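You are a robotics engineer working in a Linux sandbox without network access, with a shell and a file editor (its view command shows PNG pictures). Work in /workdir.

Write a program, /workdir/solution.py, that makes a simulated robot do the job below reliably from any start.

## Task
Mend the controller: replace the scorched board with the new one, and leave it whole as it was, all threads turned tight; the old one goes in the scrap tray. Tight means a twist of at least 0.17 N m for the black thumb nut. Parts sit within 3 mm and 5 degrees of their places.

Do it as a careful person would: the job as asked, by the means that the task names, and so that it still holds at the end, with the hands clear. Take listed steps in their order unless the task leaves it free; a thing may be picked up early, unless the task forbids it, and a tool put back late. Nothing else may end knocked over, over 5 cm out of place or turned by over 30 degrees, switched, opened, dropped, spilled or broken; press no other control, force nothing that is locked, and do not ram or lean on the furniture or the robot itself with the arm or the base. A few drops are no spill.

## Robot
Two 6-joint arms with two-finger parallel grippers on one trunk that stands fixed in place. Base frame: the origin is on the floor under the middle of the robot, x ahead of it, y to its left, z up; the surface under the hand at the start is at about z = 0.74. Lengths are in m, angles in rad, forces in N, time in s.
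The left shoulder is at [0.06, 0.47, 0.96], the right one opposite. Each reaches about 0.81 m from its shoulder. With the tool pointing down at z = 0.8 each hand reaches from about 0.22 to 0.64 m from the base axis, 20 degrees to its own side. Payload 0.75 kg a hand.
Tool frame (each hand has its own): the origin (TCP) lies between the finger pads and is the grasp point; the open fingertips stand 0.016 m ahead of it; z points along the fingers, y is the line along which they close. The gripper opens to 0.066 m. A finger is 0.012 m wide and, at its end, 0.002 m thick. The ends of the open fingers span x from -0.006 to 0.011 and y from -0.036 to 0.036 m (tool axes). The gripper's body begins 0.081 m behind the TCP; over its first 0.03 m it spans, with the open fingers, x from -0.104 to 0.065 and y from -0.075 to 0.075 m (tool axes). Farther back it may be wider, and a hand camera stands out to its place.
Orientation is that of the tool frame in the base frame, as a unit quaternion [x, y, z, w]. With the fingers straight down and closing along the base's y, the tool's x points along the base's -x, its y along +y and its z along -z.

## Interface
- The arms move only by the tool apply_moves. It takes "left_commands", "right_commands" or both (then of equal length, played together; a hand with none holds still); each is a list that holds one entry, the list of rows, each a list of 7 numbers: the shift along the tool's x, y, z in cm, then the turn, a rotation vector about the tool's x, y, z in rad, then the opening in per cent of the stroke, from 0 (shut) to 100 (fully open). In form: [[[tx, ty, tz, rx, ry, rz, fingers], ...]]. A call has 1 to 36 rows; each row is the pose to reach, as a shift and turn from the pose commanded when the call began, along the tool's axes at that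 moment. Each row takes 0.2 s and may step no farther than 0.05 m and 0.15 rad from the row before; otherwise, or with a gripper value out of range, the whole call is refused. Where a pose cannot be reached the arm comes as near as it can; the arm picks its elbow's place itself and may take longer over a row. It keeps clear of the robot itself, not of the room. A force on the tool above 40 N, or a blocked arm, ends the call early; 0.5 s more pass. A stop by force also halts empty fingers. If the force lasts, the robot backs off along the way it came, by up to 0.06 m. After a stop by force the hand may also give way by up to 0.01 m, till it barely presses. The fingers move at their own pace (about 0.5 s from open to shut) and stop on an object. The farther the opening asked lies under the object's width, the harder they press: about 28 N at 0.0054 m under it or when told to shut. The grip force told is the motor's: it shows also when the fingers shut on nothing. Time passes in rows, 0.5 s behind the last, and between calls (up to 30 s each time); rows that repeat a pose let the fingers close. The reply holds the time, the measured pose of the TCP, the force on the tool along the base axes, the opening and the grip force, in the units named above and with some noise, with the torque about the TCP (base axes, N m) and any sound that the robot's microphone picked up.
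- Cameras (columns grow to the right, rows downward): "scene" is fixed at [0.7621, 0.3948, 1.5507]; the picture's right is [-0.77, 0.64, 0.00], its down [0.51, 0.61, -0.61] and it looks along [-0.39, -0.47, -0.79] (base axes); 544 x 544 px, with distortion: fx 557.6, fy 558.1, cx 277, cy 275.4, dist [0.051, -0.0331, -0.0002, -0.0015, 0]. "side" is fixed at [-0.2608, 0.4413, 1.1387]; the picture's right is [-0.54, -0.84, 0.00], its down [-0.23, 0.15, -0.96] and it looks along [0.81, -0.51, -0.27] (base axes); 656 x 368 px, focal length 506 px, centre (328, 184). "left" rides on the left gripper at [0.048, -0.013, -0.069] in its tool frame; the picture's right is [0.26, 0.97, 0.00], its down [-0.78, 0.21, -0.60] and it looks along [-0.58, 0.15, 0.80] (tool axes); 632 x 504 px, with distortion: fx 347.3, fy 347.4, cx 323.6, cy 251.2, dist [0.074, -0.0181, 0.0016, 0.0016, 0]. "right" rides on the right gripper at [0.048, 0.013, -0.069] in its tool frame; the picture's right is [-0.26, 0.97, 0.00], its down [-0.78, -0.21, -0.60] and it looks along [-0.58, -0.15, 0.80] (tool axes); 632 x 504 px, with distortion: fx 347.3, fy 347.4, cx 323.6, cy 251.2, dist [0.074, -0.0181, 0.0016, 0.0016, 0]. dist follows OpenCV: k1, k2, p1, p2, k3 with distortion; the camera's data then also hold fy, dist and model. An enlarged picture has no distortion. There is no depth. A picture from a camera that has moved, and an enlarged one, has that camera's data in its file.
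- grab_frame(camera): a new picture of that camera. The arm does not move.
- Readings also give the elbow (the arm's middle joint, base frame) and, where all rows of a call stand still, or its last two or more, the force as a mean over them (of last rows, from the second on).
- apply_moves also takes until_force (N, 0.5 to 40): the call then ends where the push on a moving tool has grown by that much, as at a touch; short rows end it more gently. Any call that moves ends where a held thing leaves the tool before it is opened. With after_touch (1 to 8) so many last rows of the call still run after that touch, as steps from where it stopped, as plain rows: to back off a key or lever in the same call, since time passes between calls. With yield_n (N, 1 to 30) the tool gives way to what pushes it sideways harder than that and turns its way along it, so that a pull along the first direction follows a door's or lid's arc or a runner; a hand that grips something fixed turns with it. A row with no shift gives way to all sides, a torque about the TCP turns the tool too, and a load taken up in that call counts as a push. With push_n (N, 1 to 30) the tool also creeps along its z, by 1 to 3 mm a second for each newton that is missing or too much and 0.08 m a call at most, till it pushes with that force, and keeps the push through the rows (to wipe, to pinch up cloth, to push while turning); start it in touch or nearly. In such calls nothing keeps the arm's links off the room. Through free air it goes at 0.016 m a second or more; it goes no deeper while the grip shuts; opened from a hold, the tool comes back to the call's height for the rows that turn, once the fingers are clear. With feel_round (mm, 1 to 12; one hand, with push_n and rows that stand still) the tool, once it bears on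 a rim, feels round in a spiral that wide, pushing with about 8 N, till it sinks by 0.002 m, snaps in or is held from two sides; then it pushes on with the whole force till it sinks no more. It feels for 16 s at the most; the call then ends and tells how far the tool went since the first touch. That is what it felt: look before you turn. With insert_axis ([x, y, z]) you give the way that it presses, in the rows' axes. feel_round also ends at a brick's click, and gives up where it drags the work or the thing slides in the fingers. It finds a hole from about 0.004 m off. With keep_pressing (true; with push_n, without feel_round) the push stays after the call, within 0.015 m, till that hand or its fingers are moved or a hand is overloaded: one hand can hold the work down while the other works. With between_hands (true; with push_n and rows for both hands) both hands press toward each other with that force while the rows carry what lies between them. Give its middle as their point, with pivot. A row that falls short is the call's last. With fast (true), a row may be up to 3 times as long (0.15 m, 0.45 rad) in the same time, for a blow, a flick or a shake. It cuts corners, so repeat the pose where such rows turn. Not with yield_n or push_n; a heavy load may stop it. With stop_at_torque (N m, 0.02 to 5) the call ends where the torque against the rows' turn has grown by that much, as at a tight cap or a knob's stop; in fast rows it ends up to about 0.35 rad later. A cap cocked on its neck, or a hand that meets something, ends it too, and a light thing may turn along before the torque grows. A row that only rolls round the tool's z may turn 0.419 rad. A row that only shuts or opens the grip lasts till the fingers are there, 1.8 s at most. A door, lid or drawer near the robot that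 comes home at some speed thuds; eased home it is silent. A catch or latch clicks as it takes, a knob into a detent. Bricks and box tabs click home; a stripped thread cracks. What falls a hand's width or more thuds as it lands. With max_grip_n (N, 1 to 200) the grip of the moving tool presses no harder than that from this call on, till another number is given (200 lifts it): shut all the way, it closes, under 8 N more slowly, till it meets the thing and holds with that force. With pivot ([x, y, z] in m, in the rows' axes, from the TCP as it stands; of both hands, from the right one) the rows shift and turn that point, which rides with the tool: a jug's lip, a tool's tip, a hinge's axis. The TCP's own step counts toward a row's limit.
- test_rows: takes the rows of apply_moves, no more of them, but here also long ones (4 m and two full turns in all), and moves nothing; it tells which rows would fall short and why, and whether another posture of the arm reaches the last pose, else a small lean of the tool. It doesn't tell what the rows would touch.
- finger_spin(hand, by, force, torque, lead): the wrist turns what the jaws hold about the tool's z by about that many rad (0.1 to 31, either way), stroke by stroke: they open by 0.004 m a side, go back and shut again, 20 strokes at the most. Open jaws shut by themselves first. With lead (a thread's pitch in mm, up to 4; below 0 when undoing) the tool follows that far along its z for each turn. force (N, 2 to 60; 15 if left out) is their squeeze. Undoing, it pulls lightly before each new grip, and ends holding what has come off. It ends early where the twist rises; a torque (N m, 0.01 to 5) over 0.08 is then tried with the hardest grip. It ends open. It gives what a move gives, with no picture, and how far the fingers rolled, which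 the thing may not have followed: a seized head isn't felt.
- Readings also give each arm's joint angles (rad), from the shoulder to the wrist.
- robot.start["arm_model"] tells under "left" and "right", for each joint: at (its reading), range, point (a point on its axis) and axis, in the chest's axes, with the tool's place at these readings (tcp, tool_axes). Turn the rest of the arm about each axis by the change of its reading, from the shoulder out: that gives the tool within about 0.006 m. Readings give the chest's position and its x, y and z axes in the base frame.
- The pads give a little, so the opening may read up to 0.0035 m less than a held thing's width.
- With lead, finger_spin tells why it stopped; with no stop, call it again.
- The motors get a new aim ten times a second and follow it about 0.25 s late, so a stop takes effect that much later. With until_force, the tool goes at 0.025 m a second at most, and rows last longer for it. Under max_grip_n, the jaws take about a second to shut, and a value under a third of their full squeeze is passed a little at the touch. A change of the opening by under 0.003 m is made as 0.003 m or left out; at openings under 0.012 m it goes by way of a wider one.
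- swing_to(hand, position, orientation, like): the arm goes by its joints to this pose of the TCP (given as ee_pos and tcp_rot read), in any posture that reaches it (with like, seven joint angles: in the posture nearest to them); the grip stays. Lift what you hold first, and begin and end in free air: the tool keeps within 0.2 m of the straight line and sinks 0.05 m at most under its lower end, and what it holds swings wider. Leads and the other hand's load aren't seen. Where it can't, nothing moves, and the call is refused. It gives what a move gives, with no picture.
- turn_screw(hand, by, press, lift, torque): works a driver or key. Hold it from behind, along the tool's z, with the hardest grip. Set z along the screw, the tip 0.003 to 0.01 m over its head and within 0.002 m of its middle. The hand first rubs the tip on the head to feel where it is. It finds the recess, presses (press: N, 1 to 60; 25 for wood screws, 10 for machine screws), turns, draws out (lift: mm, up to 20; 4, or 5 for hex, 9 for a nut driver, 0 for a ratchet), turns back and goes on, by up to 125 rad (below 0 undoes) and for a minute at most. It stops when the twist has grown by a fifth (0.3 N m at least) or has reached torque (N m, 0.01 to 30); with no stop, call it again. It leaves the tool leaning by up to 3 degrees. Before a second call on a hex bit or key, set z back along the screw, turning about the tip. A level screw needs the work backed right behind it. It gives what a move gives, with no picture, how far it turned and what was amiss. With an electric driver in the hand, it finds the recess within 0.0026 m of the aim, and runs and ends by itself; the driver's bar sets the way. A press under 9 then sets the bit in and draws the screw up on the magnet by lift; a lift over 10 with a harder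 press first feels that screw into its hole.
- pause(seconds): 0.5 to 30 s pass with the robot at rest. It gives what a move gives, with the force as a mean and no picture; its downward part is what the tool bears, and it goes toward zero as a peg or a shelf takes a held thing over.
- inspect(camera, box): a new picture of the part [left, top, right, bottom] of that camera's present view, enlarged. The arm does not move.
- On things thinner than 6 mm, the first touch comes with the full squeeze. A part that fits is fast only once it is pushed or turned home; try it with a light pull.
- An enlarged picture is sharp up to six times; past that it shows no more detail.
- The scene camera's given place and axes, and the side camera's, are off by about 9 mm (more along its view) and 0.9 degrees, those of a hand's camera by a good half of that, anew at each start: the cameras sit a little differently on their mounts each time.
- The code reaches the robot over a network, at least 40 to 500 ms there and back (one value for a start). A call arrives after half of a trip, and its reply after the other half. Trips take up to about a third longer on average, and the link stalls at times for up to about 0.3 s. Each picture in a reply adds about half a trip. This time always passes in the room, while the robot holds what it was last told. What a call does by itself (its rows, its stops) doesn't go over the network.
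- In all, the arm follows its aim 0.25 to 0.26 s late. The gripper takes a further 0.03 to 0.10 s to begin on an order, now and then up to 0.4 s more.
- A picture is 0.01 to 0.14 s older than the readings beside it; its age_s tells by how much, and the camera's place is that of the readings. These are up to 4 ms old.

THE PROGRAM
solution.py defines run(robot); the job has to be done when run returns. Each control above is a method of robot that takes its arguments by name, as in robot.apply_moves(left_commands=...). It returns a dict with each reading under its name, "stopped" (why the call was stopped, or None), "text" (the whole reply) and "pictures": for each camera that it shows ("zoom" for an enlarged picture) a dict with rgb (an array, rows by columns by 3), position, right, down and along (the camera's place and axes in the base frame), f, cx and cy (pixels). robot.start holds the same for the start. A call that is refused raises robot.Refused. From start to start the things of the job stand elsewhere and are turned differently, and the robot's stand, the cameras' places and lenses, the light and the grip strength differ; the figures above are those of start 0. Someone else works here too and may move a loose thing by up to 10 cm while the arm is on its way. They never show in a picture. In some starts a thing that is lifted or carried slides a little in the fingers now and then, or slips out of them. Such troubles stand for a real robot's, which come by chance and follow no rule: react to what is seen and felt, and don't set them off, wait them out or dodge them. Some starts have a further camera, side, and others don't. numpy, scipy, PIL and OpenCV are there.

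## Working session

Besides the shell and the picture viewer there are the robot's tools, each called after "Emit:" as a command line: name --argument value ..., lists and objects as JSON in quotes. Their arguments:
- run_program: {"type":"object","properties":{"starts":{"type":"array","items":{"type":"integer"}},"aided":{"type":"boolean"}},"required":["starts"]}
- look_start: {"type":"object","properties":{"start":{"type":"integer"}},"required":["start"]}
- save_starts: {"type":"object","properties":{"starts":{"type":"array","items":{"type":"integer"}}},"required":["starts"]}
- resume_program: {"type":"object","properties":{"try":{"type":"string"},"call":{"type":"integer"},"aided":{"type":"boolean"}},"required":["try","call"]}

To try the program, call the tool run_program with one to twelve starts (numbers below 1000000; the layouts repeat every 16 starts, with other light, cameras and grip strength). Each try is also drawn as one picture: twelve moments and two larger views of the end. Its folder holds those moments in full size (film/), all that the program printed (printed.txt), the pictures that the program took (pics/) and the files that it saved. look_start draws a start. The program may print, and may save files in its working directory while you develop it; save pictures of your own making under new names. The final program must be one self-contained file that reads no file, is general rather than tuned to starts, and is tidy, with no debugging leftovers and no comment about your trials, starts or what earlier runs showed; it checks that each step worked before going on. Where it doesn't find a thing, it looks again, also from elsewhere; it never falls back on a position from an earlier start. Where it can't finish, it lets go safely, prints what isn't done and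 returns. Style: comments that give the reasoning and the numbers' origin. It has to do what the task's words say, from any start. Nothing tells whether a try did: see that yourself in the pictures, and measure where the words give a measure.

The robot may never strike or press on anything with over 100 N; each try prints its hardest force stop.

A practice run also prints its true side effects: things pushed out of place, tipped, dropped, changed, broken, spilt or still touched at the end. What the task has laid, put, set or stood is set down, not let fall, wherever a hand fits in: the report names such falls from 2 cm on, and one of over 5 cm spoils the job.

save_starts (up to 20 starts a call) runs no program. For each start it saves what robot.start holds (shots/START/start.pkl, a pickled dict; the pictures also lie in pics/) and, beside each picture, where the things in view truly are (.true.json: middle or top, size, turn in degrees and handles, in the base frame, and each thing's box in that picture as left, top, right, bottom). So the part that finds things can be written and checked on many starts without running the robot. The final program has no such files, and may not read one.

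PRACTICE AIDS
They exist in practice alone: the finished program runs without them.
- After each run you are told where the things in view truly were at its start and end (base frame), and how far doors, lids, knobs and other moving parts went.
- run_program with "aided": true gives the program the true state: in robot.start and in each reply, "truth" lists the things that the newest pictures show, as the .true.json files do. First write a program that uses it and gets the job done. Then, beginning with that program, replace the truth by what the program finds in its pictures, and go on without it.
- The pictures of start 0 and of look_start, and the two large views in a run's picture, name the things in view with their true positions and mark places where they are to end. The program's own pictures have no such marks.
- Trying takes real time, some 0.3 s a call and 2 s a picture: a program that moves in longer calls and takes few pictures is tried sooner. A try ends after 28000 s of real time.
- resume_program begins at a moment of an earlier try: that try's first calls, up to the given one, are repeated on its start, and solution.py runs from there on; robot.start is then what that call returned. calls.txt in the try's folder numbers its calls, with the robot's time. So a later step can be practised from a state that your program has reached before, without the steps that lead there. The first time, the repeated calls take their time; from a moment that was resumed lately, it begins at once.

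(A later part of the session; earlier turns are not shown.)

```bash
cd /workdir && cat src/f_cell.py src/g_hands.py
```

```text
class Thing:
    """A loose thing: its model, the colours to find it by, and its place on the bench."""

    def __init__(self, name, estimate, shape, marks, size, least, roughness=1.0):
        self.name, self.estimate = name, estimate
        self.shape, self.marks = shape, marks
        self.size = np.array(size) * MM     # half length, half width, height
        self.least = least                  # edge points that a search has to confirm
        self.roughness = roughness          # how much worse than usual its model is
        self.stands = False

    @property
    def pose(self):
        x, y, yaw = self.estimate[self.name]
        return flat(x, y, BENCH, yaw)

    def put(self, at, doubt):
        self.estimate.set(self.name, [at[0, 3], at[1, 3], yaw_of(at)], [doubt, doubt, 8 * doubt])
        self.stands = True

    def stirred(self, by):
        self.estimate.loosen(self.name, [by, by, 10 * by])

    def block(self, margin=0.0):
        x, y, top = self.size + margin
        return np.array([(-x, -y, 0), (x, y, top)])


def block_points(low, high, step=0.02):
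    """Points on the faces of a block."""
    axes = [np.linspace(a, b, int((b - a) / step) + 2) for a, b in zip(low, high)]
    grid = np.stack(np.meshgrid(*axes), -1).reshape(-1, 3)
    return grid[np.any((grid == low) | (grid == high), axis=1)]


class Hand(Arm):
    """An arm with its camera, and what it holds."""

    def __init__(self, robot, name, estimate):
        super().__init__(robot, name)
        self.estimate = estimate
        # The readings are "some millimetres and mostly 2 to 6 degrees" off, in all.
        estimate.set(name, np.zeros(9), np.r_[np.array([1, 1.2, 1.2, 2.2, 2.2, 1.5]) * DEG, [3 * MM] * 3])
        self.mount = inv(self.read) @ Picture(robot.start["pictures"][name]).told
        self.eye = inv(self.mount)          # the tool's pose in the camera
        self.last_look = self.angles
        self.held, self.grasp = None, None  # a thing, and its pose in the tool
        # Rail, small camera, large camera, motor and wrist, in mm and the tool's axes.
        camera = -13 * self.side
        self.body = np.vstack([block_points(*block) for block in MM * np.array([
            [(-34, -75, -110), (34, 75, -81)], [(34, camera - 14, -92), (68, camera + 14, -60)],
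            [(-116, -33, -160), (-45, 33, -92)], [(-45, -28, -150), (28, 28, -110)],
            [(-28, -28, -215), (28, 28, -150)]])])

    def finger_points(self, opening):
        half = opening / 2 / MM
        return np.vstack([block_points(*block) for block in MM * np.array([
            [(-8, -half - 9, -4), (13, half + 9, 16)], [(-17, -half - 21, -29), (18, half + 21, -4)],
            [(-24, -half - 27, -81), (24, half + 27, -29)]])])

    def photo(self):
        """A picture, with the readings it was taken at and the solids that block its view."""
        picture = Picture(self.robot.grab_frame(camera=self.name)["pictures"][self.name])
        for _ in range(2):
            self.angles = self.refined(self.angles, picture.told @ inv(self.mount))
        picture.hand, picture.angles = self, self.angles
        picture.fingers = Shape().join(finger_shape(self.width), self.eye).solids
        # The arm's errors change with its posture, so what is known of them fades as it moves.
        way = min(np.abs(self.angles - self.last_look).max(), 1.5)
        self.estimate.loosen(self.name, np.r_[[(0.02 + 0.1 * way) * DEG] * 6, [(0.2 + 0.5 * way) * MM] * 3])
        self.last_look = self.angles
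        return picture

    def find_fingers(self):
        """The camera sits some millimetres off its told place; the fingers' outline shows where."""
        picture = self.photo()
        shape, told, fits = finger_shape(self.width), inv(self.mount), []
        shape.solids = []
        for nearer in np.arange(-18, 19, 3) * MM:
            guess = pose(EZ * nearer) @ told
            shift = Trace(picture, shape, guess).slide(60, 3)[1] / picture.f * 0.085
            fits.append(Fit(picture, shape, told, spread(0.01, 0.005), begin=pose((*shift, 0)) @ guess,
                            reach=10))
        best = max(fits, key=lambda fit: fit.merit)
        if best.share > 0.8:
            self.eye = best.seen
        return best.share > 0.8

    def camera(self, angles, error=None):
        return self.pose_at(angles, error) @ inv(self.eye)

    def check_grasp(self, picture=None):
        """Measures how the held thing lies in the fingers, where it may have slid."""
        picture = picture or self.photo()
        # Flat jaws fix a thing across them; along them it may shift and swivel.
        to_thing = inv(self.grasp)
        turn = np.kron(np.eye(2), to_thing[:3, :3])
        turn[:3, 3:] = np.cross(to_thing[:3, 3], to_thing[:3, :3].T).T
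        doubt = turn @ spread(np.array([2.5, 0.7, 2.5]) * MM, np.array([0.015, 0.06, 0.015])) @ turn.T
        shape, guess = self.held.shape, self.eye @ self.grasp
        fit = Fit(picture, shape, guess, doubt, picture.fingers)
        if fit.share < 0.7:
            guesses = [self.eye @ pose((0, 0, 0.01 + slid), rot(EY * swivel)) @ pose((0, 0, -0.01)) @ self.grasp
                       for slid in (-0.003, 0, 0.003, 0.006) for swivel in np.arange(-20, 21, 5) * DEG]
            other = seek(picture, shape, guesses, 0.006, doubt, picture.fingers)
            fit = other if other and other.merit > fit.merit else fit
        print('  grasp', self.held.name, '%.2f/%d' % (fit.share, fit.count), tw(inv(self.eye) @ fit.seen @ inv(self.grasp)), 'w', self.width); shot(picture, fit, 'grasp')  #dbg
        if fit.share < 0.45:
            raise Upset(f"the {self.held.name} isn't seen in the fingers")
        self.grasp = inv(self.eye) @ fit.seen


STAND_FRONT = 0.185     # the robot's own stand overhangs the bench up to here


class Chart:
    """Which part of the bench is bare, and how high things stand on the rest."""

    CELL = 0.004
    X, Y = np.arange(0.0, 0.9, CELL), np.arange(-0.7, 0.7, CELL)

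    def __init__(self):
        x, y = np.meshgrid(self.X, self.Y, indexing="ij")
        self.places = np.dstack([x, y, np.full(x.shape, BENCH)])
        self.plain, self.rough = np.zeros(x.shape, bool), np.zeros(x.shape, bool)
        self.bare, self.unknown = np.zeros(x.shape, bool), np.full(x.shape, 0.28, np.float32)

    def cells(self, points):
        index = np.round((points[:, :2] - (self.X[0], self.Y[0])) / self.CELL).astype(int)
        return tuple(np.clip(index, 0, np.array(self.bare.shape) - 1).T)

    def footprint(self, thing, margin, at=None):
        (x0, y0, _), (x1, y1, _) = thing.block(margin)
        corners = carry(thing.pose if at is None else at, [(x0, y0, 0), (x1, y0, 0), (x1, y1, 0), (x0, y1, 0)])
        outline = np.array(self.cells(corners)[::-1], np.int32).T
        return cv2.fillConvexPoly(np.zeros(self.bare.shape, np.uint8), outline, 1) > 0

    def depth_in(self, area):
        return cv2.distanceTransform(area.astype(np.uint8), cv2.DIST_L2, 5) * self.CELL

    def add(self, picture, things):
        """Notes where a picture shows smooth grey, and where it shows anything else."""
        view = inv(picture.hand.camera(picture.angles))
        known = Shape()
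        for thing in things:
            known.solids.append(half_spaces(carry(view @ thing.pose, block_points(*thing.block(0.008), 1))))
        # The fingers are bulkier near the camera than their model, so follow their dark.
        fingers = blind_spots(picture, picture.fingers) > 0.5
        _, blobs = cv2.connectedComponents((fingers | (picture.colours["dark"] > 0.5)).astype(np.uint8))
        blind = cv2.dilate(np.isin(blobs, np.unique(blobs[fingers])).astype(np.uint8), np.ones((13, 13)))
        blind = (blind > 0) | (blind_spots(picture, known.solids) > 0)
        # Lines, such as the bench's edge, stand out against the grain; soft shadows don't.
        level = np.log(picture.tones[..., 0] + 10)
        lines = np.abs(cv2.GaussianBlur(level, (0, 0), 1.2) - cv2.GaussianBlur(level, (0, 0), 2.5))
        grey = picture.colours["grey"] > 0.5
        odd = ~grey | (lines > max(0.008, 7 * np.median(lines[grey & ~blind])))
        points = carry(view, self.places)
        pixels = picture.project(points)
        shown = picture.holds(pixels, 6) & (points[..., 2] > 0.05) & (np.linalg.norm(points, axis=2) < 0.6)
        shown &= picture.sample(pixels, blind.astype(np.float32)) == 0
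        odd = picture.sample(pixels, cv2.dilate(odd.astype(np.float32), np.ones((3, 3)))) > 0.5
        self.plain |= shown & ~odd
        self.rough |= shown & odd
        # The floor and the leaflet are grey too. Bench is only what joins the things' places
        # by a way 3 cm wide, with no line across it.
        feet = np.any([self.footprint(thing, 0.012) for thing in things], axis=0)
        near = np.any([self.footprint(thing, 0.025) for thing in things], axis=0)
        self.plain |= near
        self.rough &= ~feet
        ground = self.plain & ~self.rough
        _, parts = cv2.connectedComponents((self.depth_in(ground) > 0.015).astype(np.uint8))
        core = np.isin(parts, np.unique(parts[feet])) & (parts > 0)
        # Widening it and narrowing it again fills specks of grain and slivers not seen.
        self.bare = self.depth_in(self.depth_in(~core) < 0.045) > 0.03
        self.bare &= (self.depth_in(~(self.bare & ground)) < 0.009) & (self.places[..., 0] > STAND_FRONT)
        # Whatever else stands there is taken to rise as steeply as the leaflet, and as high.
        self.unknown = np.minimum(2 * self.depth_in(~self.bare), 0.28)

    def heights(self, things):
        result = self.unknown.copy()
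        for thing in things:
            area = self.footprint(thing, 0.008)
            result[area] = np.maximum(result[area], thing.size[2])
        return result

    def room(self, heights, points, may_touch=False):
        """How far the lowest of the points is above what lies beneath it."""
        under = heights[self.cells(points)]
        room = points[:, 2] - BENCH - under
        return np.min(room[under > 0] if may_touch else room, initial=1.0)

    def has_room(self, thing, at, others, margin):
        """Whether a thing could stand there with a margin of bare bench all round."""
        return not self.heights(others)[self.footprint(thing, margin, at)].any()


# ---------------------------------------------------------------------------
# Finding, fetching and setting down.
# ---------------------------------------------------------------------------

AMPLE = 0.03    # more reach or room to spare than this is of no further use


class Cell:
    """Both hands and the things on the bench."""

    def __init__(self, robot):
        self.robot, self.estimate, self.chart = robot, Estimate(), Chart()
        self.left, self.right = (Hand(robot, name, self.estimate) for name in ("left", "right"))
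        self.things = []

    def new_thing(self, name, *model):
        self.things.append(Thing(name, self.estimate, *model))
        return self.things[-1]

    def standing(self, *but):
        return [thing for thing in self.things if thing.stands and thing not in but]

    def screens(self, picture, thing):
        hand, screens = picture.hand, Shape()
        if hand.held:
            screens.join(hand.held.shape, hand.eye @ hand.grasp, edges=False)
        for other in self.standing(thing):
            screens.join(other.shape, inv(hand.camera(picture.angles)) @ other.pose, edges=False)
        return picture.fingers + screens.solids

    def view_of(self, picture, thing):
        """The unknowns that a thing's pose in a picture's camera depends on, and how."""
        def model(error, place):
            return inv(picture.hand.camera(picture.angles, error)) @ flat(*place[:2], BENCH, place[2])
        return [picture.hand.name, thing.name], model

    def believe(self, picture, thing, fit):
        """Corrects a thing's place and the arm's errors by a fit."""
        # Fit again with next to no prior, so that the filter doesn't count its own guess twice.
        fit = Fit(picture, thing.shape, fit.seen, spread(0.005, 0.03), self.screens(picture, thing), reach=2)
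        noise = (2 * fit.doubt + spread(0.2 * MM, 0.002)) * thing.roughness ** 2
        expected, doubt = self.estimate.expect(*self.view_of(picture, thing))
        miss = to_twist(inv(expected) @ fit.seen)
        odd = miss @ np.linalg.solve(doubt + noise, miss)
        print('  see', picture.hand.name[0], thing.name, '%.2f/%d' % (fit.share, fit.count), tw(inv(expected) @ fit.seen), 'chi %.0f' % odd); shot(picture, fit, thing.name)  #dbg
        if odd > 22:     # chance gives that once in a thousand looks: the thing has been moved
            self.estimate.loosen(thing.name, [norm(miss[:2]), norm(miss[:2]), abs(miss[5])])
        self.estimate.update(*self.view_of(picture, thing), fit.seen, noise)
        for hand in (self.left, self.right):
            hand.error = self.estimate[hand.name]
        return fit

    def look(self, picture, thing):
        """Fits a thing near where it is expected. Gives the fit, or None."""
        guess, doubt = self.estimate.expect(*self.view_of(picture, thing))
        doubt = doubt + spread(0.5 * MM, 0.003)
        screens = self.screens(picture, thing)
        for _ in range(2):
            sigma = np.sqrt(np.diag(doubt))
            guesses = [guess @ flat(0, 0, rise, turn)
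                       for rise in ((0, -0.01, 0.01) if sigma[2] > 0.003 else (0,))
                       for turn in ((0, -0.06, 0.06, -0.12, 0.12) if sigma[5] > 0.025 else (0,))]
            fit = seek(picture, thing.shape, guesses, 3 * sigma[:3].max() + 0.002, doubt, screens)
            if fit and fit.share > 0.55 and fit.count > thing.least / 4:
                return self.believe(picture, thing, fit)
            doubt = doubt + spread(np.array([5, 5, 1]) * MM, np.array([0.005, 0.005, 0.06]))
        print('  MISS', picture.hand.name[0], thing.name, fit and '%.2f/%d' % (fit.share, fit.count)); shot(picture, fit, 'MISS')  #dbg
        return None

    def search(self, picture, thing, radius):
        """The best fit of a thing within a radius of its last place, or None."""
        camera, last = picture.hand.camera(picture.angles), thing.pose
        places = self.chart.places[::2 if thing.size[0] > 0.02 else 1, ::2].reshape(-1, 3)
        places = places[(np.linalg.norm(places - last[:3, 3], axis=1) < radius) & (places[:, 0] > 0.15)]
        places = places[picture.holds(picture.project(carry(inv(camera), places)))]
        yaws = yaw_of(last) + np.arange(-90, 90, 10) * DEG
        screens, fits = self.screens(picture, thing), []
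        for found in scan(picture, camera, thing.marks, places, yaws, screens) if len(places) else ():
            guesses = [inv(camera) @ found @ flat(0, 0, rise, turn)
                       for rise in (0, -0.015, 0.015) for turn in (0, -0.07, 0.07)]
            fits.append(seek(picture, thing.shape, guesses, 0.015, spread(0.012, 0.05), screens, keep=2))
        fits = [fit for fit in fits if fit and fit.share > 0.6 and fit.count > thing.least]
        return max(fits, key=lambda fit: fit.merit, default=None)

    def adopt(self, fit, thing):
        thing.put(fit.picture.hand.camera(fit.picture.angles) @ fit.seen, 0.03)
        return self.believe(fit.picture, thing, fit)

    def spot(self, picture, thing):
        """Looks for a thing at its place, and else as far round as someone may have moved it."""
        fit = self.look(picture, thing)
        if not fit:
            fit = self.search(picture, thing, 0.16)
            return fit and self.adopt(fit, thing)
        return fit

    def find(self, hand, thing, distance=0.22):
        """Looks at a thing from above; if it isn't seen, from higher up and from round about."""
        last = thing.pose[:3, 3] + EZ * thing.size[2] / 2
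        for shift in ((0, 0), (0, 0), (0.08, 0), (-0.06, 0), (0, 0.1), (0, -0.1)):
            self.travel(hand, self.viewpoint(hand, last + (*shift, 0), distance), None if hand.held else STROKE)
            fit = self.spot(hand.photo(), thing)
            if fit:
                return fit
            distance = 0.33
        raise Upset(f"the {thing.name} isn't found")

    def viewpoint(self, hand, point, distance):
        """A pose from which the point shows in the upper third of the picture, above the fingers."""
        ahead = carry(inv(hand.eye), unit((0, -0.33, 1)) * distance)
        way = point - hand.chain.shoulder
        poses = [(0.02 * abs(lean) + 0.004 * abs(turn), hand_down(point, heading + turn, lean) @ pose(-ahead))
                 for heading in [np.arctan2(way[1], way[0]) / 2] for lean in (0, 0.25, 0.5)
                 for turn in (0, -0.5, 0.5, -1.1, 1.1)]
        heights = self.chart.heights(self.standing())
        return max(poses, key=lambda item: self.comfort(hand, item[1], heights, STROKE) - item[0])[1]

    def room(self, hand, at, heights, opening):
        """How far a hand at that pose, with what it holds, is above the things and the bench."""
        tips = hand.finger_points(opening)
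        if hand.held:
            tips = np.vstack([tips, carry(hand.grasp, block_points(*hand.held.block()))])
        return min(self.chart.room(heights, carry(at, hand.body)),
                   self.chart.room(heights, carry(at, tips), may_touch=True))

    def comfort(self, hand, at, heights, opening):
        ease = hand.ease(at)
        return ease if ease < 0 else min(ease, self.room(hand, at, heights, opening), AMPLE)

    def choose(self, hand, place, goals, opening, but, heights=None):
        """Of poses (each with a cost, in m) in the frame `place`, the most comfortable one."""
        heights = self.chart.heights(self.standing(*but)) if heights is None else heights
        best, choice = -1.0, goals[0][1]
        for cost, goal in sorted(goals, key=lambda item: item[0]):
            if AMPLE - cost > best:
                worth = self.comfort(hand, place @ goal, heights, opening)
                worth = worth - cost if worth > 0.005 else worth - 0.1
                if worth > best:
                    best, choice = worth, goal
        return best, choice

    def travel(self, hand, target, opening=None, within=0.008):
        """Goes to a pose, and on the way rises as high as it takes to pass over everything."""
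        heights = self.chart.heights(self.standing())
        wide = max(hand.width, opening or 0)
        way = [hand.pose] + [hand.pose_at(angles) for angles in hand.path(target, 0.015)]
        needs = np.array([at[2, 3] + 0.015 - self.room(hand, at, heights, wide) for at in way])
        if np.any(needs > np.array([at[2, 3] for at in way]) + 0.005) and norm(gap(way[0], target)[:2]) > 0.01:
            level = min(needs.max(), BENCH + 0.24)
            for stop in (way[0], target):
                if level > stop[2, 3] + 0.004:
                    hand.move(raised(stop, level - stop[2, 3]), 0.004, tries=2)
        hand.move(target, within, opening)

    def withdraw(self, hand):
        """Takes a hand aside, out of the other one's way."""
        self.travel(hand, hand_down((0.3, 0.34 * hand.side, BENCH + 0.25)), within=0.03)

    def track(self, hand, thing):
        """A look from where the hand is. What it holds is checked in the same picture."""
        picture = hand.photo()
        if hand.held:
            hand.check_grasp(picture)
        fit = self.spot(picture, thing)
        if not fit:
            raise Upset(f"the {thing.name} isn't where it was")
        return fit

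    def close_in(self, hand, thing, goal, stages):
        """Brings the hand, or what it holds, over a pose in a thing's frame. Each stage is a
        height and how near it has to be there, going by a picture from that very spot."""
        def target(height):
            at = raised(thing.pose @ goal, height)
            return at @ inv(hand.grasp) if hand.held else at
        for number, (height, within) in enumerate(stages):
            for _ in range(4):
                hand.move(target(height), within, tries=7)
                fit = self.track(hand, thing)
                miss = hand.miss(target(height))
                print('  stage %.3f miss %.1f' % (height, miss * 1e3), tw(gap(hand.pose, target(height))))  #dbg
                if miss > (0.012 if number else 0.03):
                    raise Upset(f"the {thing.name} has moved")
                if miss < 1.4 * within:
                    break
        return fit

    def reach_for(self, hand, thing, goals, opening, stages):
        """Brings the open hand to the best of some grasps in a thing's frame, and gives it."""
        worth, goal = self.choose(hand, thing.pose, goals, opening, [thing])
        if worth < -0.05:
            raise Upset(f"the {hand.name} hand can't get at the {thing.name}")
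        self.travel(hand, raised(thing.pose @ goal, stages[0][0]), opening)
        self.close_in(hand, thing, goal, stages)
        return goal

    def clasp(self, hand, width, force=200):
        """Shuts the fingers on something that they should read that wide."""
        hand.grip(0, force)
        print('  clasp', hand.name[0], hand.width, hand.reply[hand.name + '_grasp_force'])  #dbg
        if not width[0] < hand.width < width[1]:
            raise Upset(f"the {hand.name} hand's grip reads {hand.width / MM:.0f} mm")

    def touch_down(self, hand, place):
        """Lowers the held thing at a place until it is borne, which shows in the hand's stopping short."""
        for depth in (0.004, 0.008, 0.012):
            target = raised(place, -depth) @ inv(hand.grasp)
            hand.ease_to(target)
            print('  touch', depth, tw(gap(hand.pose, target)), hand.force)  #dbg
            if hand.pose[2, 3] - target[2, 3] > 0.0025:
                break

    def let_go(self, hand, opening, rise):
        hand.load, hand.held = 0.0, None
        hand.press(0)
        hand.grip(opening)
        hand.move(raised(hand.pose, rise))

    def set_down(self, hand, place, opening):
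        """Stands the held thing on the bench, and makes sure that it stands."""
        thing = hand.held
        self.travel(hand, raised(place, 0.012) @ inv(hand.grasp))
        hand.check_grasp()
        hand.move(raised(place, 0.007) @ inv(hand.grasp), 0.002)
        self.touch_down(hand, place)
        thing.put(hand.pose @ hand.grasp, 0.002)
        self.let_go(hand, opening, 0.05)
        self.track(hand, thing)
```

```bash
cd /workdir && cat src/h_job.py dev/dbg2.py dev/mk2.sh
```

```text
# ---------------------------------------------------------------------------
# The job.
# ---------------------------------------------------------------------------

WEIGHT = 6.5        # N, the whole controller, as the wrist reads it
PITCH = 1 * MM      # of the studs' thread
SWING = 2.7         # rad either way that the wrist may roll, of its 3.05


def pinch(point, heading, lean=0.0, flipped=False):
    """The pose that brings the middle of the pads' ends to a point (mm)."""
    return hand_down(np.array(point) * MM, heading, lean * DEG, flipped) @ at_mm(-3, 0, -10)


def fan_grips(foot, across):
    """The fan by two of its sides, with the fingertips 3 mm above the hood."""
    return [(0.004 * abs(np.sin(heading - np.pi / 2)) + 0.0008 * abs(lean),
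             pinch((0, 0, foot + HOOD_HEIGHT + 9), heading, lean))
            for heading in np.arange(4) * np.pi / 2 if across or abs(np.sin(heading)) > 0.5
            for lean in (0, -12, 12)]


def nut_grip(heading):
    """The knurled head between the fingertips, with the wrist's roll on its axis."""
    return hand_down((0, 0, 19 * MM), heading)


def face_grips():
    """A board by its heat sink and its chips, so that its edges are free for the guides."""
    return [(0.003 * (heading < 0) + 0.0005 * abs(lean), pinch((3, 0, BOARD_HEIGHT - 10), heading, lean))
            for heading in (np.pi / 2, -np.pi / 2) for lean in (0, -10, 10, -20, 20)]


def pull_grips(x):
    """The board at x by its edges, above the guides, with the hand leaning off toward -x."""
    return [(cost, pinch((x, 0, 54), 0, lean, flipped))
            for cost, lean, flipped in ((0, 25, False), (0.006, 35, True), (0.01, 45, True))]


def hold_grips(x):
    """The board or post at x, with the hand leaning off the other way and its bulk outward."""
    return [(cost, pinch((x, 0, 58), np.pi, lean, True)) for cost, lean in ((0, 45), (0.004, 38))]


class Job(Cell):

    def __init__(self, robot):
        super().__init__(robot)
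        self.controller = self.new_thing("controller", None, None, (78, 38, 89), 150)
        self.rest = self.new_thing("card rest", rest_shape().join(board_shape(), REST_SEAT), REST_MARKS,
                                   (30, 35, 58), 120, 1.5)
        self.tray = self.new_thing("scrap tray", tray_shape(), TRAY_MARKS, (75, 55, 28), 70, 3)
        self.hood = self.new_thing("hood", loose_hood_shape(), hood_marks(0), (76, 33, 75), 150)
        self.nuts = [self.new_thing(f"{side} nut", nut_shape(), NUT_MARKS, (11, 11, 14), 24, 2)
                     for side in ("left", "right")]
        self.old = self.new_thing("scorched board", board_shape(0), None, (9, 23, 50), 60)
        self.new = self.new_thing("new board", board_shape(1), None, (9, 23, 50), 60)
        self.nuts_on, self.hood_on, self.boards = {0, 1}, True, {0: 0, 1: 0, 2: 0}
        self.facing, self.slot = np.eye(4), None
        self.home = self.workplace = None
        self.dress()

    def dress(self):
        """Makes the controller's model what the controller now is."""
        if self.hood_on:
            self.controller.shape, self.controller.marks = shut_shape(self.nuts_on), SHUT_MARKS
        else:
            self.controller.shape = Shape().join(open_shape(self.boards), self.facing)
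            self.controller.marks = OPEN_MARKS

    def seat(self, slot):
        return self.facing @ BOARD_SEATS[slot]

    # ----- looking round and planning -----

    def survey(self):
        pictures = []
        for hand in (self.right, self.left):
            for number, (x, y, heading, lean) in enumerate(((0.38, 0.3, 0.5, 0), (0.42, 0.15, 0.2, -0.25),
                                                            (0.27, 0.18, 0.1, -0.3))):
                hand.move(hand_down((x, y * hand.side, BENCH + 0.3), -heading * hand.side, lean), 0.02, STROKE)
                if number == 0 and not hand.find_fingers():
                    raise Upset(f"the {hand.name} camera doesn't show its fingers")
                pictures.append(hand.photo())
            hand.move(hand_down((0.3, 0.34 * hand.side, BENCH + 0.28)), 0.03)
        for thing in (self.controller, self.rest, self.tray):
            self.estimate.set(thing.name, (0.4, 0, -np.pi / 2), (1, 1, 1))
            fits = [fit for fit in (self.search(picture, thing, 0.55) for picture in pictures) if fit]
            if not fits:
                raise Upset(f"the {thing.name} isn't found")
            best = max(fits, key=lambda fit: fit.merit)
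            self.adopt(best, thing)
            for fit in fits:
                if fit is not best:
                    self.look(fit.picture, thing)
        for picture in pictures:
            self.chart.add(picture, self.standing())

    def carrier(self, place, heights):
        """How well, by which hand and with which grip the controller can be brought to a place."""
        options = []
        for hand in (self.right, self.left):
            for cost, grip in fan_grips(PLINTH, True):
                if min(hand.ease(at @ grip) for at in (self.controller.pose, place)) > 0:
                    worth = min(self.comfort(hand, at @ grip, heights, STROKE) for at in (self.controller.pose, place))
                    swing = abs(hand.angles_for(place @ grip)[5] - hand.angles_for(self.controller.pose @ grip)[5])
                    options.append((worth - cost - 0.02 * (swing > np.pi), hand, grip))
        return max(options, key=lambda option: option[0], default=(-1, None, None))

    def needs(self):
        """The work at the controller: each a hand, the poses that would do, and its opening."""
        return ([(self.right, [(0, seat @ nut_grip(np.pi / 2))], 0.036) for seat in NUT_SEATS]
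                + [(self.left, pull_grips(x), STROKE) for x in (SLOTS[2], SLOTS[0])]
                + [(self.right, hold_grips(x), STROKE) for x in (STUD_X, SLOTS[2])])

    def plan(self):
        """Picks where to work. Both hands have to get at the controller, and each reaches only
        a little past the middle, so it may have to be drawn nearer."""
        here = self.controller.pose
        others = self.standing(self.controller)
        heights = self.chart.heights(others)
        places = [flat(x, y, BENCH, yaw * DEG) for x in np.arange(0.24, 0.5, 0.015)
                  for y in np.arange(-0.15, 0.07, 0.015) for yaw in range(-120, -44, 15)]
        costs = [0.008 + 0.02 * norm(gap(here, at)[:3]) + 0.004 * abs(yaw_of(at) + np.pi / 2) for at in places]
        best, choice = -0.05, None
        for cost, place in sorted(zip([0] + costs, [here] + places), key=lambda item: item[0]):
            if cost and heights[self.chart.footprint(self.controller, 0.02, place)].any():
                continue
            worth = AMPLE
            for hand, goals, opening in self.needs():
                if worth - cost > best:
                    worth = min(worth, self.choose(hand, place, goals, opening, (), heights)[0])
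            if cost and worth - cost > best:
                # Carry it low: a way over other things counts against a place.
                way = [pose(here[:3, 3] + share * gap(here, place)[:3], rot(gap(here, place)[3:] * share) @ here[:3, :3])
                       for share in (0.25, 0.5, 0.75)]
                over = max(heights[self.chart.footprint(self.controller, 0.005, at)].max() for at in way)
                worth = min(worth, self.carrier(place, heights)[0] + 0.01) - 0.3 * over
            if worth - cost > best:
                best, choice = worth - cost, place
        if choice is None:
            raise Trouble("there is no room where both hands could work")
        self.home, self.workplace = here, choice
        print('plan', best, tw(here), tw(choice))  #dbg

    def move_controller(self, place):
        """Carries it by the fan, a finger's width above the bench."""
        hand = next((hand for hand in (self.right, self.left) if hand.held is self.controller), None)
        if hand is None:
            if norm(gap(self.controller.pose, place) * (1, 1, 1, 0.1, 0.1, 0.1)) < 0.008:
                return
            _, hand, grip = self.carrier(place, self.chart.heights(self.standing(self.controller)))
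            if hand is None:
                raise Trouble("no hand can carry the controller to its place")
            self.withdraw(self.left if hand is self.right else self.right)
            self.reach_for(hand, self.controller, [(0, grip)], STROKE, [(0.06, 0.006), (0.022, 0.002), (0, 0.0012)])
            self.clasp(hand, (0.036, 0.043))
            hand.held, hand.grasp, hand.load = self.controller, inv(grip), WEIGHT
            self.controller.stands = False
            hand.move(raised(hand.pose, 0.014), 0.003)
            hand.check_grasp()
        self.set_down(hand, place, STROKE)
        self.chart.add(self.find(hand, self.controller).picture, self.standing())

    def parking(self, thing, grips):
        """The nearest bare spot for a part that is out of the way of all the work."""
        hand, middle = self.right, self.controller.pose
        others = self.standing(thing)
        heights = self.chart.heights(others)
        work = [(worker, middle @ self.choose(worker, middle, goals, opening, [self.controller, thing])[1])
                for worker, goals, opening in self.needs()[2:]]
        work.append((hand, self.rest.pose @ REST_SEAT @ self.choose(
            hand, self.rest.pose @ REST_SEAT, face_grips(), 0.03, [self.rest, thing])[1]))
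        busy = np.vstack([carry(at, np.vstack([worker.body, worker.finger_points(0.03)])) for worker, at in work])
        small = thing is not self.hood
        if small and self.hood_on:
            heights[self.chart.footprint(self.hood, 0.01, self.parking(self.hood, fan_grips(0, False)))] = 0.01
        spots = [flat(x, y, BENCH, yaw * DEG) for x in np.arange(0.22, 0.6, 0.015) for y in np.arange(-0.5, 0.1, 0.015)
                 for yaw in ((0,) if small else (-90, -60, -120, -30, -150, 0))]
        spots.sort(key=lambda at: norm(gap(middle, at)[:3]) + 0.03 * abs(gap(middle, at)[5]) * (not small))
        for margin in (0.04, 0.025, 0.012):
            for spot in spots:
                if heights[self.chart.cells(spot[None, :3, 3])] or heights[self.chart.footprint(thing, margin, spot)].any():
                    continue
                low, high = thing.block(margin / 2)
                inside = carry(inv(spot), busy)
                if not np.all((inside > low) & (inside < high), axis=1).any() and all(
                        self.choose(hand, raised(spot, rise), grips, STROKE, (), heights)[0] > margin / 2
                        for rise in (0, 0.1)):
                    return spot
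        raise Trouble(f"there is no bare spot for the {thing.name}")

    # ----- taking it apart -----

    def over_nut(self, stud, rise):
        """The nut's grip, with the hand rolled as it is now."""
        heading = yaw_of(inv(self.controller.pose) @ self.right.pose) + np.pi
        return raised(NUT_SEATS[stud], rise) @ nut_grip(heading)

    def undo_nut(self, stud):
        hand, nut = self.right, self.nuts[stud]
        if stud in self.nuts_on:
            self.withdraw(self.left)
            self.reach_for(hand, self.controller, [(0, NUT_SEATS[stud] @ nut_grip(np.pi / 2))], 0.036,
                           [(0.06, 0.006), (0.03, 0.002)])
            # The nut rises as it turns, so leave it out of the model.
            self.controller.shape = shut_shape(self.nuts_on - {stud})
            turns = 0
            while True:
                hand.roll(SWING - hand.angles[5])
                self.close_in(hand, self.controller, self.over_nut(stud, turns * PITCH), [(0, 0.0008)])
                self.clasp(hand, (0.017, 0.024), 15 if turns else 25)
                hand.ease_to(raised(hand.pose, 0.8 * PITCH), relax=False)
                before = hand.angles[5]
                hand.roll(-SWING - before)
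                turns += (before - hand.angles[5]) / (2 * np.pi)
                self.controller.stirred(0.001)
                if turns > 4.5:
                    # Never let go of a nut that is off: a light pull tells.
                    hand.ease_to(raised(hand.pose, 0.005), relax=False)
                    fit = self.track(hand, self.controller)
                    rise = (inv(NUT_SEATS[stud] @ nut_grip(0)) @ inv(fit.seen) @ hand.eye)[2, 3]
                    print('  pull', turns, rise, hand.force)  #dbg
                    if -rise > (STUD_TOP - PLINTH - HOOD_HEIGHT + 3.5) * MM:
                        break
                    hand.ease_to(raised(hand.pose, -0.003))
                if turns > 12:
                    raise Trouble(f"the {nut.name} doesn't come off")
                hand.grip(0.036)
            self.nuts_on.remove(stud)
            self.dress()
            hand.held, hand.grasp = nut, inv(nut_grip(0))
            hand.move(raised(hand.pose, 0.02))
            hand.check_grasp()
        if hand.held is nut:
            self.park_nut()

    def park_nut(self):
        hand = self.right
        grips = [(0.002 * abs(heading), nut_grip(heading)) for heading in np.arange(-2, 3) * np.pi / 4]
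        spot = self.parking(hand.held, grips)
        grip = self.choose(hand, spot, grips, 0.036, ())[1]
        self.set_down(hand, spot @ grip @ inv(nut_grip(0)), 0.036)

    def lift_hood(self):
        hand = self.right
        if self.hood_on:
            grip = self.reach_for(hand, self.controller, fan_grips(PLINTH, False), STROKE,
                                  [(0.06, 0.006), (0.022, 0.002), (0, 0.0008)])
            self.clasp(hand, (0.036, 0.043))
            hand.held, hand.grasp = self.hood, inv(grip) @ HOOD_SEAT
            self.hood_on = False
            self.dress()
            # Straight up, until its rim is over the studs.
            start = hand.pose
            hand.ease_to(raised(start, 0.012), relax=False)
            hand.follow(hand.path(raised(start, (STUD_TOP - PLINTH + 16) * MM), 0.01), free=False)
            self.controller.stirred(0.001)
            hand.check_grasp()
        if hand.held is self.hood:
            self.set_down(hand, self.parking(self.hood, [(0, inv(hand.grasp))]), STROKE)

    def tell_scorched(self):
        """Sound boards have bright heat sinks; the scorched one's is burnt brown."""
        fit = self.find(self.right, self.controller, 0.19)
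        picture = fit.picture
        turned = Fit(picture, self.controller.shape, fit.seen @ flat(0, 0, 0, np.pi), spread(0.001, 0.01), picture.fingers)
        print('facing', fit.merit, turned.merit)  #dbg
        if turned.merit > fit.merit:
            self.facing, fit = self.facing @ flat(0, 0, 0, np.pi), turned
        fins = np.array([(x, y, BOARD_HEIGHT) for x in (2, 4, 6, 8) for y in 4.78 * np.arange(-3, 4)]) * MM
        light = np.array([np.median(picture.sample(picture.project(carry(fit.seen @ seat, fins)))[..., 0])
                          for seat in BOARD_SEATS])
        print('sinks', light)  #dbg
        if np.sort(light)[0] > 0.75 * np.sort(light)[1]:
            raise Upset("no board looks scorched")
        self.slot = int(light.argmin())
        self.boards = {slot: int(slot != self.slot) for slot in range(3)}
        self.dress()

    def pull_board(self):
        """The socket holds with about 8 N and the open controller weighs 5.5 N, so the right
        hand keeps it down, by the last board or else by the post, while the left one pulls."""
        puller, holder, controller = self.left, self.right, self.controller
        x = self.seat(self.slot)[0, 3] / MM
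        last = max(self.seat(slot)[0, 3] / MM for slot in range(3))
        at_post = x == last
        pull = self.choose(puller, controller.pose, pull_grips(x), STROKE, [controller])[1]
        hold = self.choose(holder, controller.pose, hold_grips(STUD_X if at_post else last), STROKE, [controller])[1]
        aside = at_mm(0, 0, -45)
        self.travel(holder, raised(controller.pose @ hold @ aside, 0.05), 0.03 if at_post else STROKE)
        self.travel(puller, raised(controller.pose @ pull @ aside, 0.05), STROKE)
        self.close_in(puller, controller, pull @ aside, [(0.04, 0.006)])
        self.close_in(holder, controller, hold @ aside, [(0.03, 0.006)])
        self.close_in(holder, controller, hold, [(0.025, 0.002), (0, 0.001)])
        self.clasp(holder, (0.004, 0.011) if at_post else (0.033, 0.049), 200 if at_post else 20)
        holder.press(6)
        print('  hold', holder.force, tw(gap(holder.pose, controller.pose @ hold)))  #dbg
        controller.stirred(0.002)
        self.close_in(puller, controller, pull, [(0.028, 0.002), (0, 0.0008)])
        self.clasp(puller, (0.033, 0.049), 20)
        start = puller.pose
        for rise in (0.008, 0.016, 0.026, 0.036):
            puller.ease_to(raised(start, rise), relax=False)
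            holder.take(puller.reply)
            print('  pull', rise, tw(gap(start, puller.pose)), puller.force, puller.width, puller.heard, '|', holder.force, tw(gap(holder.pose, controller.pose @ hold)))  #dbg
        puller.held, puller.grasp = self.old, inv(pull) @ self.seat(self.slot)
        del self.boards[self.slot]
        self.dress()
        puller.move(raised(start, 0.065), 0.003)
        controller.stirred(0.002)
        self.track(puller, controller)
        self.let_go(holder, 0.03 if at_post else STROKE, 0.04)
        self.withdraw(holder)

    def scrap_board(self):
        """Lays it in the tray, tipped as near to flat as the hand can lean."""
        hand = self.left
        self.find(hand, self.tray, 0.27)
        # Tip it away from the side that the hand is on, until the hand leans 30 degrees past upright.
        lean = np.arcsin(inv(hand.grasp)[0, 2])
        tip = np.sign(lean) * min(abs(lean) + 32 * DEG, 75 * DEG)
        lying = at_mm(-25 * np.sin(tip), 0, 5) @ pose(turn=rot(EY * tip))
        goals = [(0.002 * abs(np.sin(heading)), flat(0, 0, 0, heading) @ lying @ inv(hand.grasp))
                 for heading in np.arange(12) * np.pi / 6]
        goal = self.choose(hand, self.tray.pose, goals, 0.06, [self.tray])[1] @ hand.grasp
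        self.travel(hand, raised(self.tray.pose @ goal, 0.05) @ inv(hand.grasp))
        hand.check_grasp()
        hand.move(raised(self.tray.pose @ goal, 0.007) @ inv(hand.grasp), 0.003)
        self.touch_down(hand, self.tray.pose @ goal)
        self.let_go(hand, 0.056, 0.06)
        self.find(hand, self.tray)
        self.withdraw(hand)

    # ----- putting it together -----

    def take_board(self):
        hand = self.right
        fit = self.find(hand, self.rest, 0.17)
        turned = Fit(fit.picture, self.rest.shape, fit.seen @ flat(0, 0, 0, np.pi), spread(0.001, 0.01), fit.picture.fingers)
        print('facing', fit.merit, turned.merit)  #dbg
        if turned.merit > fit.merit:
            self.adopt(turned, self.rest)
        seat = self.controller.pose @ self.seat(self.slot)
        grips = [(cost + max(0, 0.015 - hand.ease(seat @ grip)), REST_SEAT @ grip) for cost, grip in face_grips()]
        grip = self.reach_for(hand, self.rest, grips, 0.028, [(0.045, 0.004), (0.022, 0.0015), (0, 0.0008)])
        self.clasp(hand, (0.008, 0.014))
        hand.held, hand.grasp = self.new, inv(grip) @ REST_SEAT
        self.rest.shape, self.rest.size[2] = rest_shape(), 22 * MM
        hand.ease_to(raised(hand.pose, 0.03))
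        self.track(hand, self.rest)

    def fit_board(self):
        hand, controller, seat = self.right, self.controller, self.seat(self.slot)
        if hand.held is not self.new:
            self.take_board()
        mouth = (GUIDE_TOP - SLOT_FLOOR) * MM

        def target(height):
            return raised(controller.pose @ seat, height) @ inv(hand.grasp)
        self.travel(hand, target(0.085))
        self.close_in(hand, controller, seat, [(0.08, 0.004), (mouth + 0.014, 0.001), (mouth + 0.003, 0.0004)])
        hand.ease_to(target(mouth - 0.007))
        print('  in', tw(gap(target(0), hand.pose)), hand.force)  #dbg
        if hand.pose[2, 3] > target(mouth - 0.003)[2, 3]:
            raise Upset("the new board didn't enter its guides")
        hand.ease_to(target(0), relax=False)
        print('  in', tw(gap(target(0), hand.pose)), hand.force)  #dbg
        hand.heard = ""
        for force in (10, 16, 21, 26, 30):
            hand.press(force, target(0))
            print('  push', force, tw(gap(target(0), hand.pose)), hand.force, hand.heard)  #dbg
            if "snap" in hand.heard:
                break
        self.boards[self.slot] = 1
        self.dress()
        self.let_go(hand, 0.02, 0.05)
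        controller.stirred(0.002)
        self.track(hand, controller)

    def fit_hood(self):
        hand, controller = self.right, self.controller
        if hand.held is not self.hood:
            seat = controller.pose @ HOOD_SEAT
            grips = [(cost + max(0, 0.02 - hand.ease(seat @ grip)), grip) for cost, grip in fan_grips(0, False)]
            grip = self.reach_for(hand, self.hood, grips, STROKE, [(0.07, 0.006), (0.022, 0.002), (0, 0.001)])
            self.clasp(hand, (0.036, 0.043))
            hand.held, hand.grasp, self.hood.stands = self.hood, inv(grip), False
            hand.move(raised(hand.pose, 0.02))
            hand.check_grasp()
        over = (STUD_TOP - PLINTH + 12) * MM

        def target(height):
            return raised(controller.pose @ HOOD_SEAT, height) @ inv(hand.grasp)
        # The hood hides the base from straight above, so look from a little beyond it.
        beyond = inv(hand.grasp)[:3, 0] * (-0.045, -0.045, 0)
        self.travel(hand, raised(controller.pose @ pose(beyond) @ HOOD_SEAT, over + 0.01) @ inv(hand.grasp))
        self.close_in(hand, controller, pose(beyond) @ HOOD_SEAT, [(over + 0.01, 0.005)])
        self.close_in(hand, controller, HOOD_SEAT, [(over, 0.001)])
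        hand.follow(hand.path(target(0.03), 0.01))
        hand.move(target(0.012), 0.0004, tries=8)
        print('  hood', tw(gap(target(0), hand.pose)), hand.force); self.look(hand.photo(), controller)  #dbg
        hand.ease_to(target(-0.002))
        print('  hood', tw(gap(target(0), hand.pose)), hand.force)  #dbg
        self.hood_on = True
        self.dress()
        self.let_go(hand, STROKE, 0.04)
        self.track(hand, controller)

    def fit_nut(self, stud):
        hand, controller, nut = self.right, self.controller, self.nuts[stud]
        if hand.held is not nut:
            grips = [(0.002 * abs(heading), flat(0, 0, 0, -yaw_of(nut.pose)) @ nut_grip(heading))
                     for heading in np.arange(-2, 3) * np.pi / 4]
            self.reach_for(hand, nut, grips, 0.036, [(0.07, 0.006), (0.02, 0.001), (0, 0.0005)])
            self.clasp(hand, (0.017, 0.024), 15)
            hand.held, hand.grasp, nut.stands = nut, inv(nut_grip(0)), False
            hand.move(raised(hand.pose, 0.02))
            hand.check_grasp()
        tip = (STUD_TOP - PLINTH - HOOD_HEIGHT) * MM
        self.travel(hand, raised(controller.pose @ NUT_SEATS[stud], tip + 0.025) @ nut_grip(np.pi / 2))
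        self.track(hand, controller)
        hand.roll(-SWING - hand.angles[5])
        goal = self.over_nut(stud, 0) @ inv(nut_grip(0))
        self.close_in(hand, controller, goal, [(tip + 0.014, 0.001), (tip + 0.003, 0.0004)])

    def steps(self):
        return [("look round", self.survey), ("plan", self.plan),
                ("bring the controller within reach", lambda: self.move_controller(self.workplace)),
                ("undo the left nut", lambda: self.undo_nut(0)),
                ("undo the right nut", lambda: self.undo_nut(1)),
                ("lift off the hood", self.lift_hood),
                ("tell the scorched board", self.tell_scorched),
                ("pull the scorched board", self.pull_board),
                ("lay it in the scrap tray", self.scrap_board),
                ("fit the new board", self.fit_board),
                ("put the hood on", self.fit_hood),
                ("tighten the left nut", lambda: self.fit_nut(0))]

    def attempt(self, step):
        step()

import pickle, builtins, io, time, traceback
np.set_printoptions(precision=1, suppress=True, linewidth=250)
CALLS=[0];SHOT=[0]
def print(*a,**k):
    with open('log.txt','a') as f: builtins.print(*a,file=f,**k)
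def tw(p):
    t=to_twist(p) if np.shape(p)==(4,4) else np.array(p)
    return '[%.1f %.1f %.1f | %.1f %.1f %.1f]'%tuple(t*[1e3,1e3,1e3,1/DEG,1/DEG,1/DEG])
def shot(picture,fit,tag):
    im=np.ascontiguousarray(picture.rgb[:,:,::-1])
    if fit is not None and hasattr(fit,'hits') and len(fit.hits)==len(fit.trace.pixels):
        for p,h in zip(fit.trace.pixels,fit.hits): im[int(round(p[1])),int(round(p[0]))]=(0,255,0) if h else (0,0,255)
    SHOT[0]+=1;cv2.imwrite('s%03d_c%d_%s.jpg'%(SHOT[0],CALLS[0],tag.replace(' ','_')),im,[1,92])
class Proxy:
    def __init__(s,r): s.r=r;s.start=r.start;s.Refused=r.Refused;s.t=0
    def __getattr__(s,n):
        def f(**k):
            out=getattr(s.r,n)(**k);CALLS[0]+=1;s.t=out.get('t',s.t)
            if n=='apply_moves':
                if out['stopped']: print('  STOP',CALLS[0],out['stopped'][:150])
                h=[l for l in out['text'].splitlines() if 'heard' in l]
                if h: print('  HEARD',CALLS[0],h)
            return out
        return f
class P(pickle.Pickler):
    def persistent_id(s,o):
        if isinstance(o,Proxy): return 'robot'
        if isinstance(o,type) and globals().get(o.__name__) is o and o.__module__==Job.__module__: return o.__name__
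def checkpoint(job,name):
    with open(name,'wb') as f: P(f).dump((job,CALLS[0]))
def thaw(path,robot):
    class U(pickle.Unpickler):
        def persistent_load(s,i): return robot if i=='robot' else globals()[i]
    job,CALLS[0]=U(open(path,'rb')).load();return job
_attempt=Job.attempt
def attempt(job,step,*a,**k):
    n=job.__dict__.get('step_no',0);checkpoint(job,'ck%d.pkl'%n);print('=== step',n,job.steps()[n][0],'call',CALLS[0],'t',job.robot.t,'cpu %.0f'%time.process_time())
    _attempt(job,step,*a,**k);job.step_no=n+1
Job.attempt=attempt
def run(robot):
    robot=Proxy(robot)
    job=thaw(RESUME,robot) if RESUME else Job(robot)
    try:
        for name,step in job.steps()[job.__dict__.get('step_no',0):UNTIL]: job.attempt(step)
        checkpoint(job,'ck%d.pkl'%job.step_no);print('=== end',job.step_no,'call',CALLS[0],'t',robot.t)
        if 'extra' in globals(): extra(job)
    except Exception: print(traceback.format_exc()[-900:]);builtins.print('FAILED at step',job.__dict__.get('step_no',0))
#!/bin/bash
# usage: mk2.sh [run_dir step [until [extra.py]]]
cd /workdir; R=None; [ -n "$1" ] && [ "$1" != - ] && { R="'/workdir/runs/$1/ck$2.pkl'"; grep -E "=== (step|end) $2 " runs/$1/log.txt; }
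( cat src/[a-h]_*.py dev/dbg2.py; echo "RESUME=$R; UNTIL=${3:-None}"; [ -n "$4" ] && cat dev/$4 ) > solution.py; python3 -m py_compile solution.py
```

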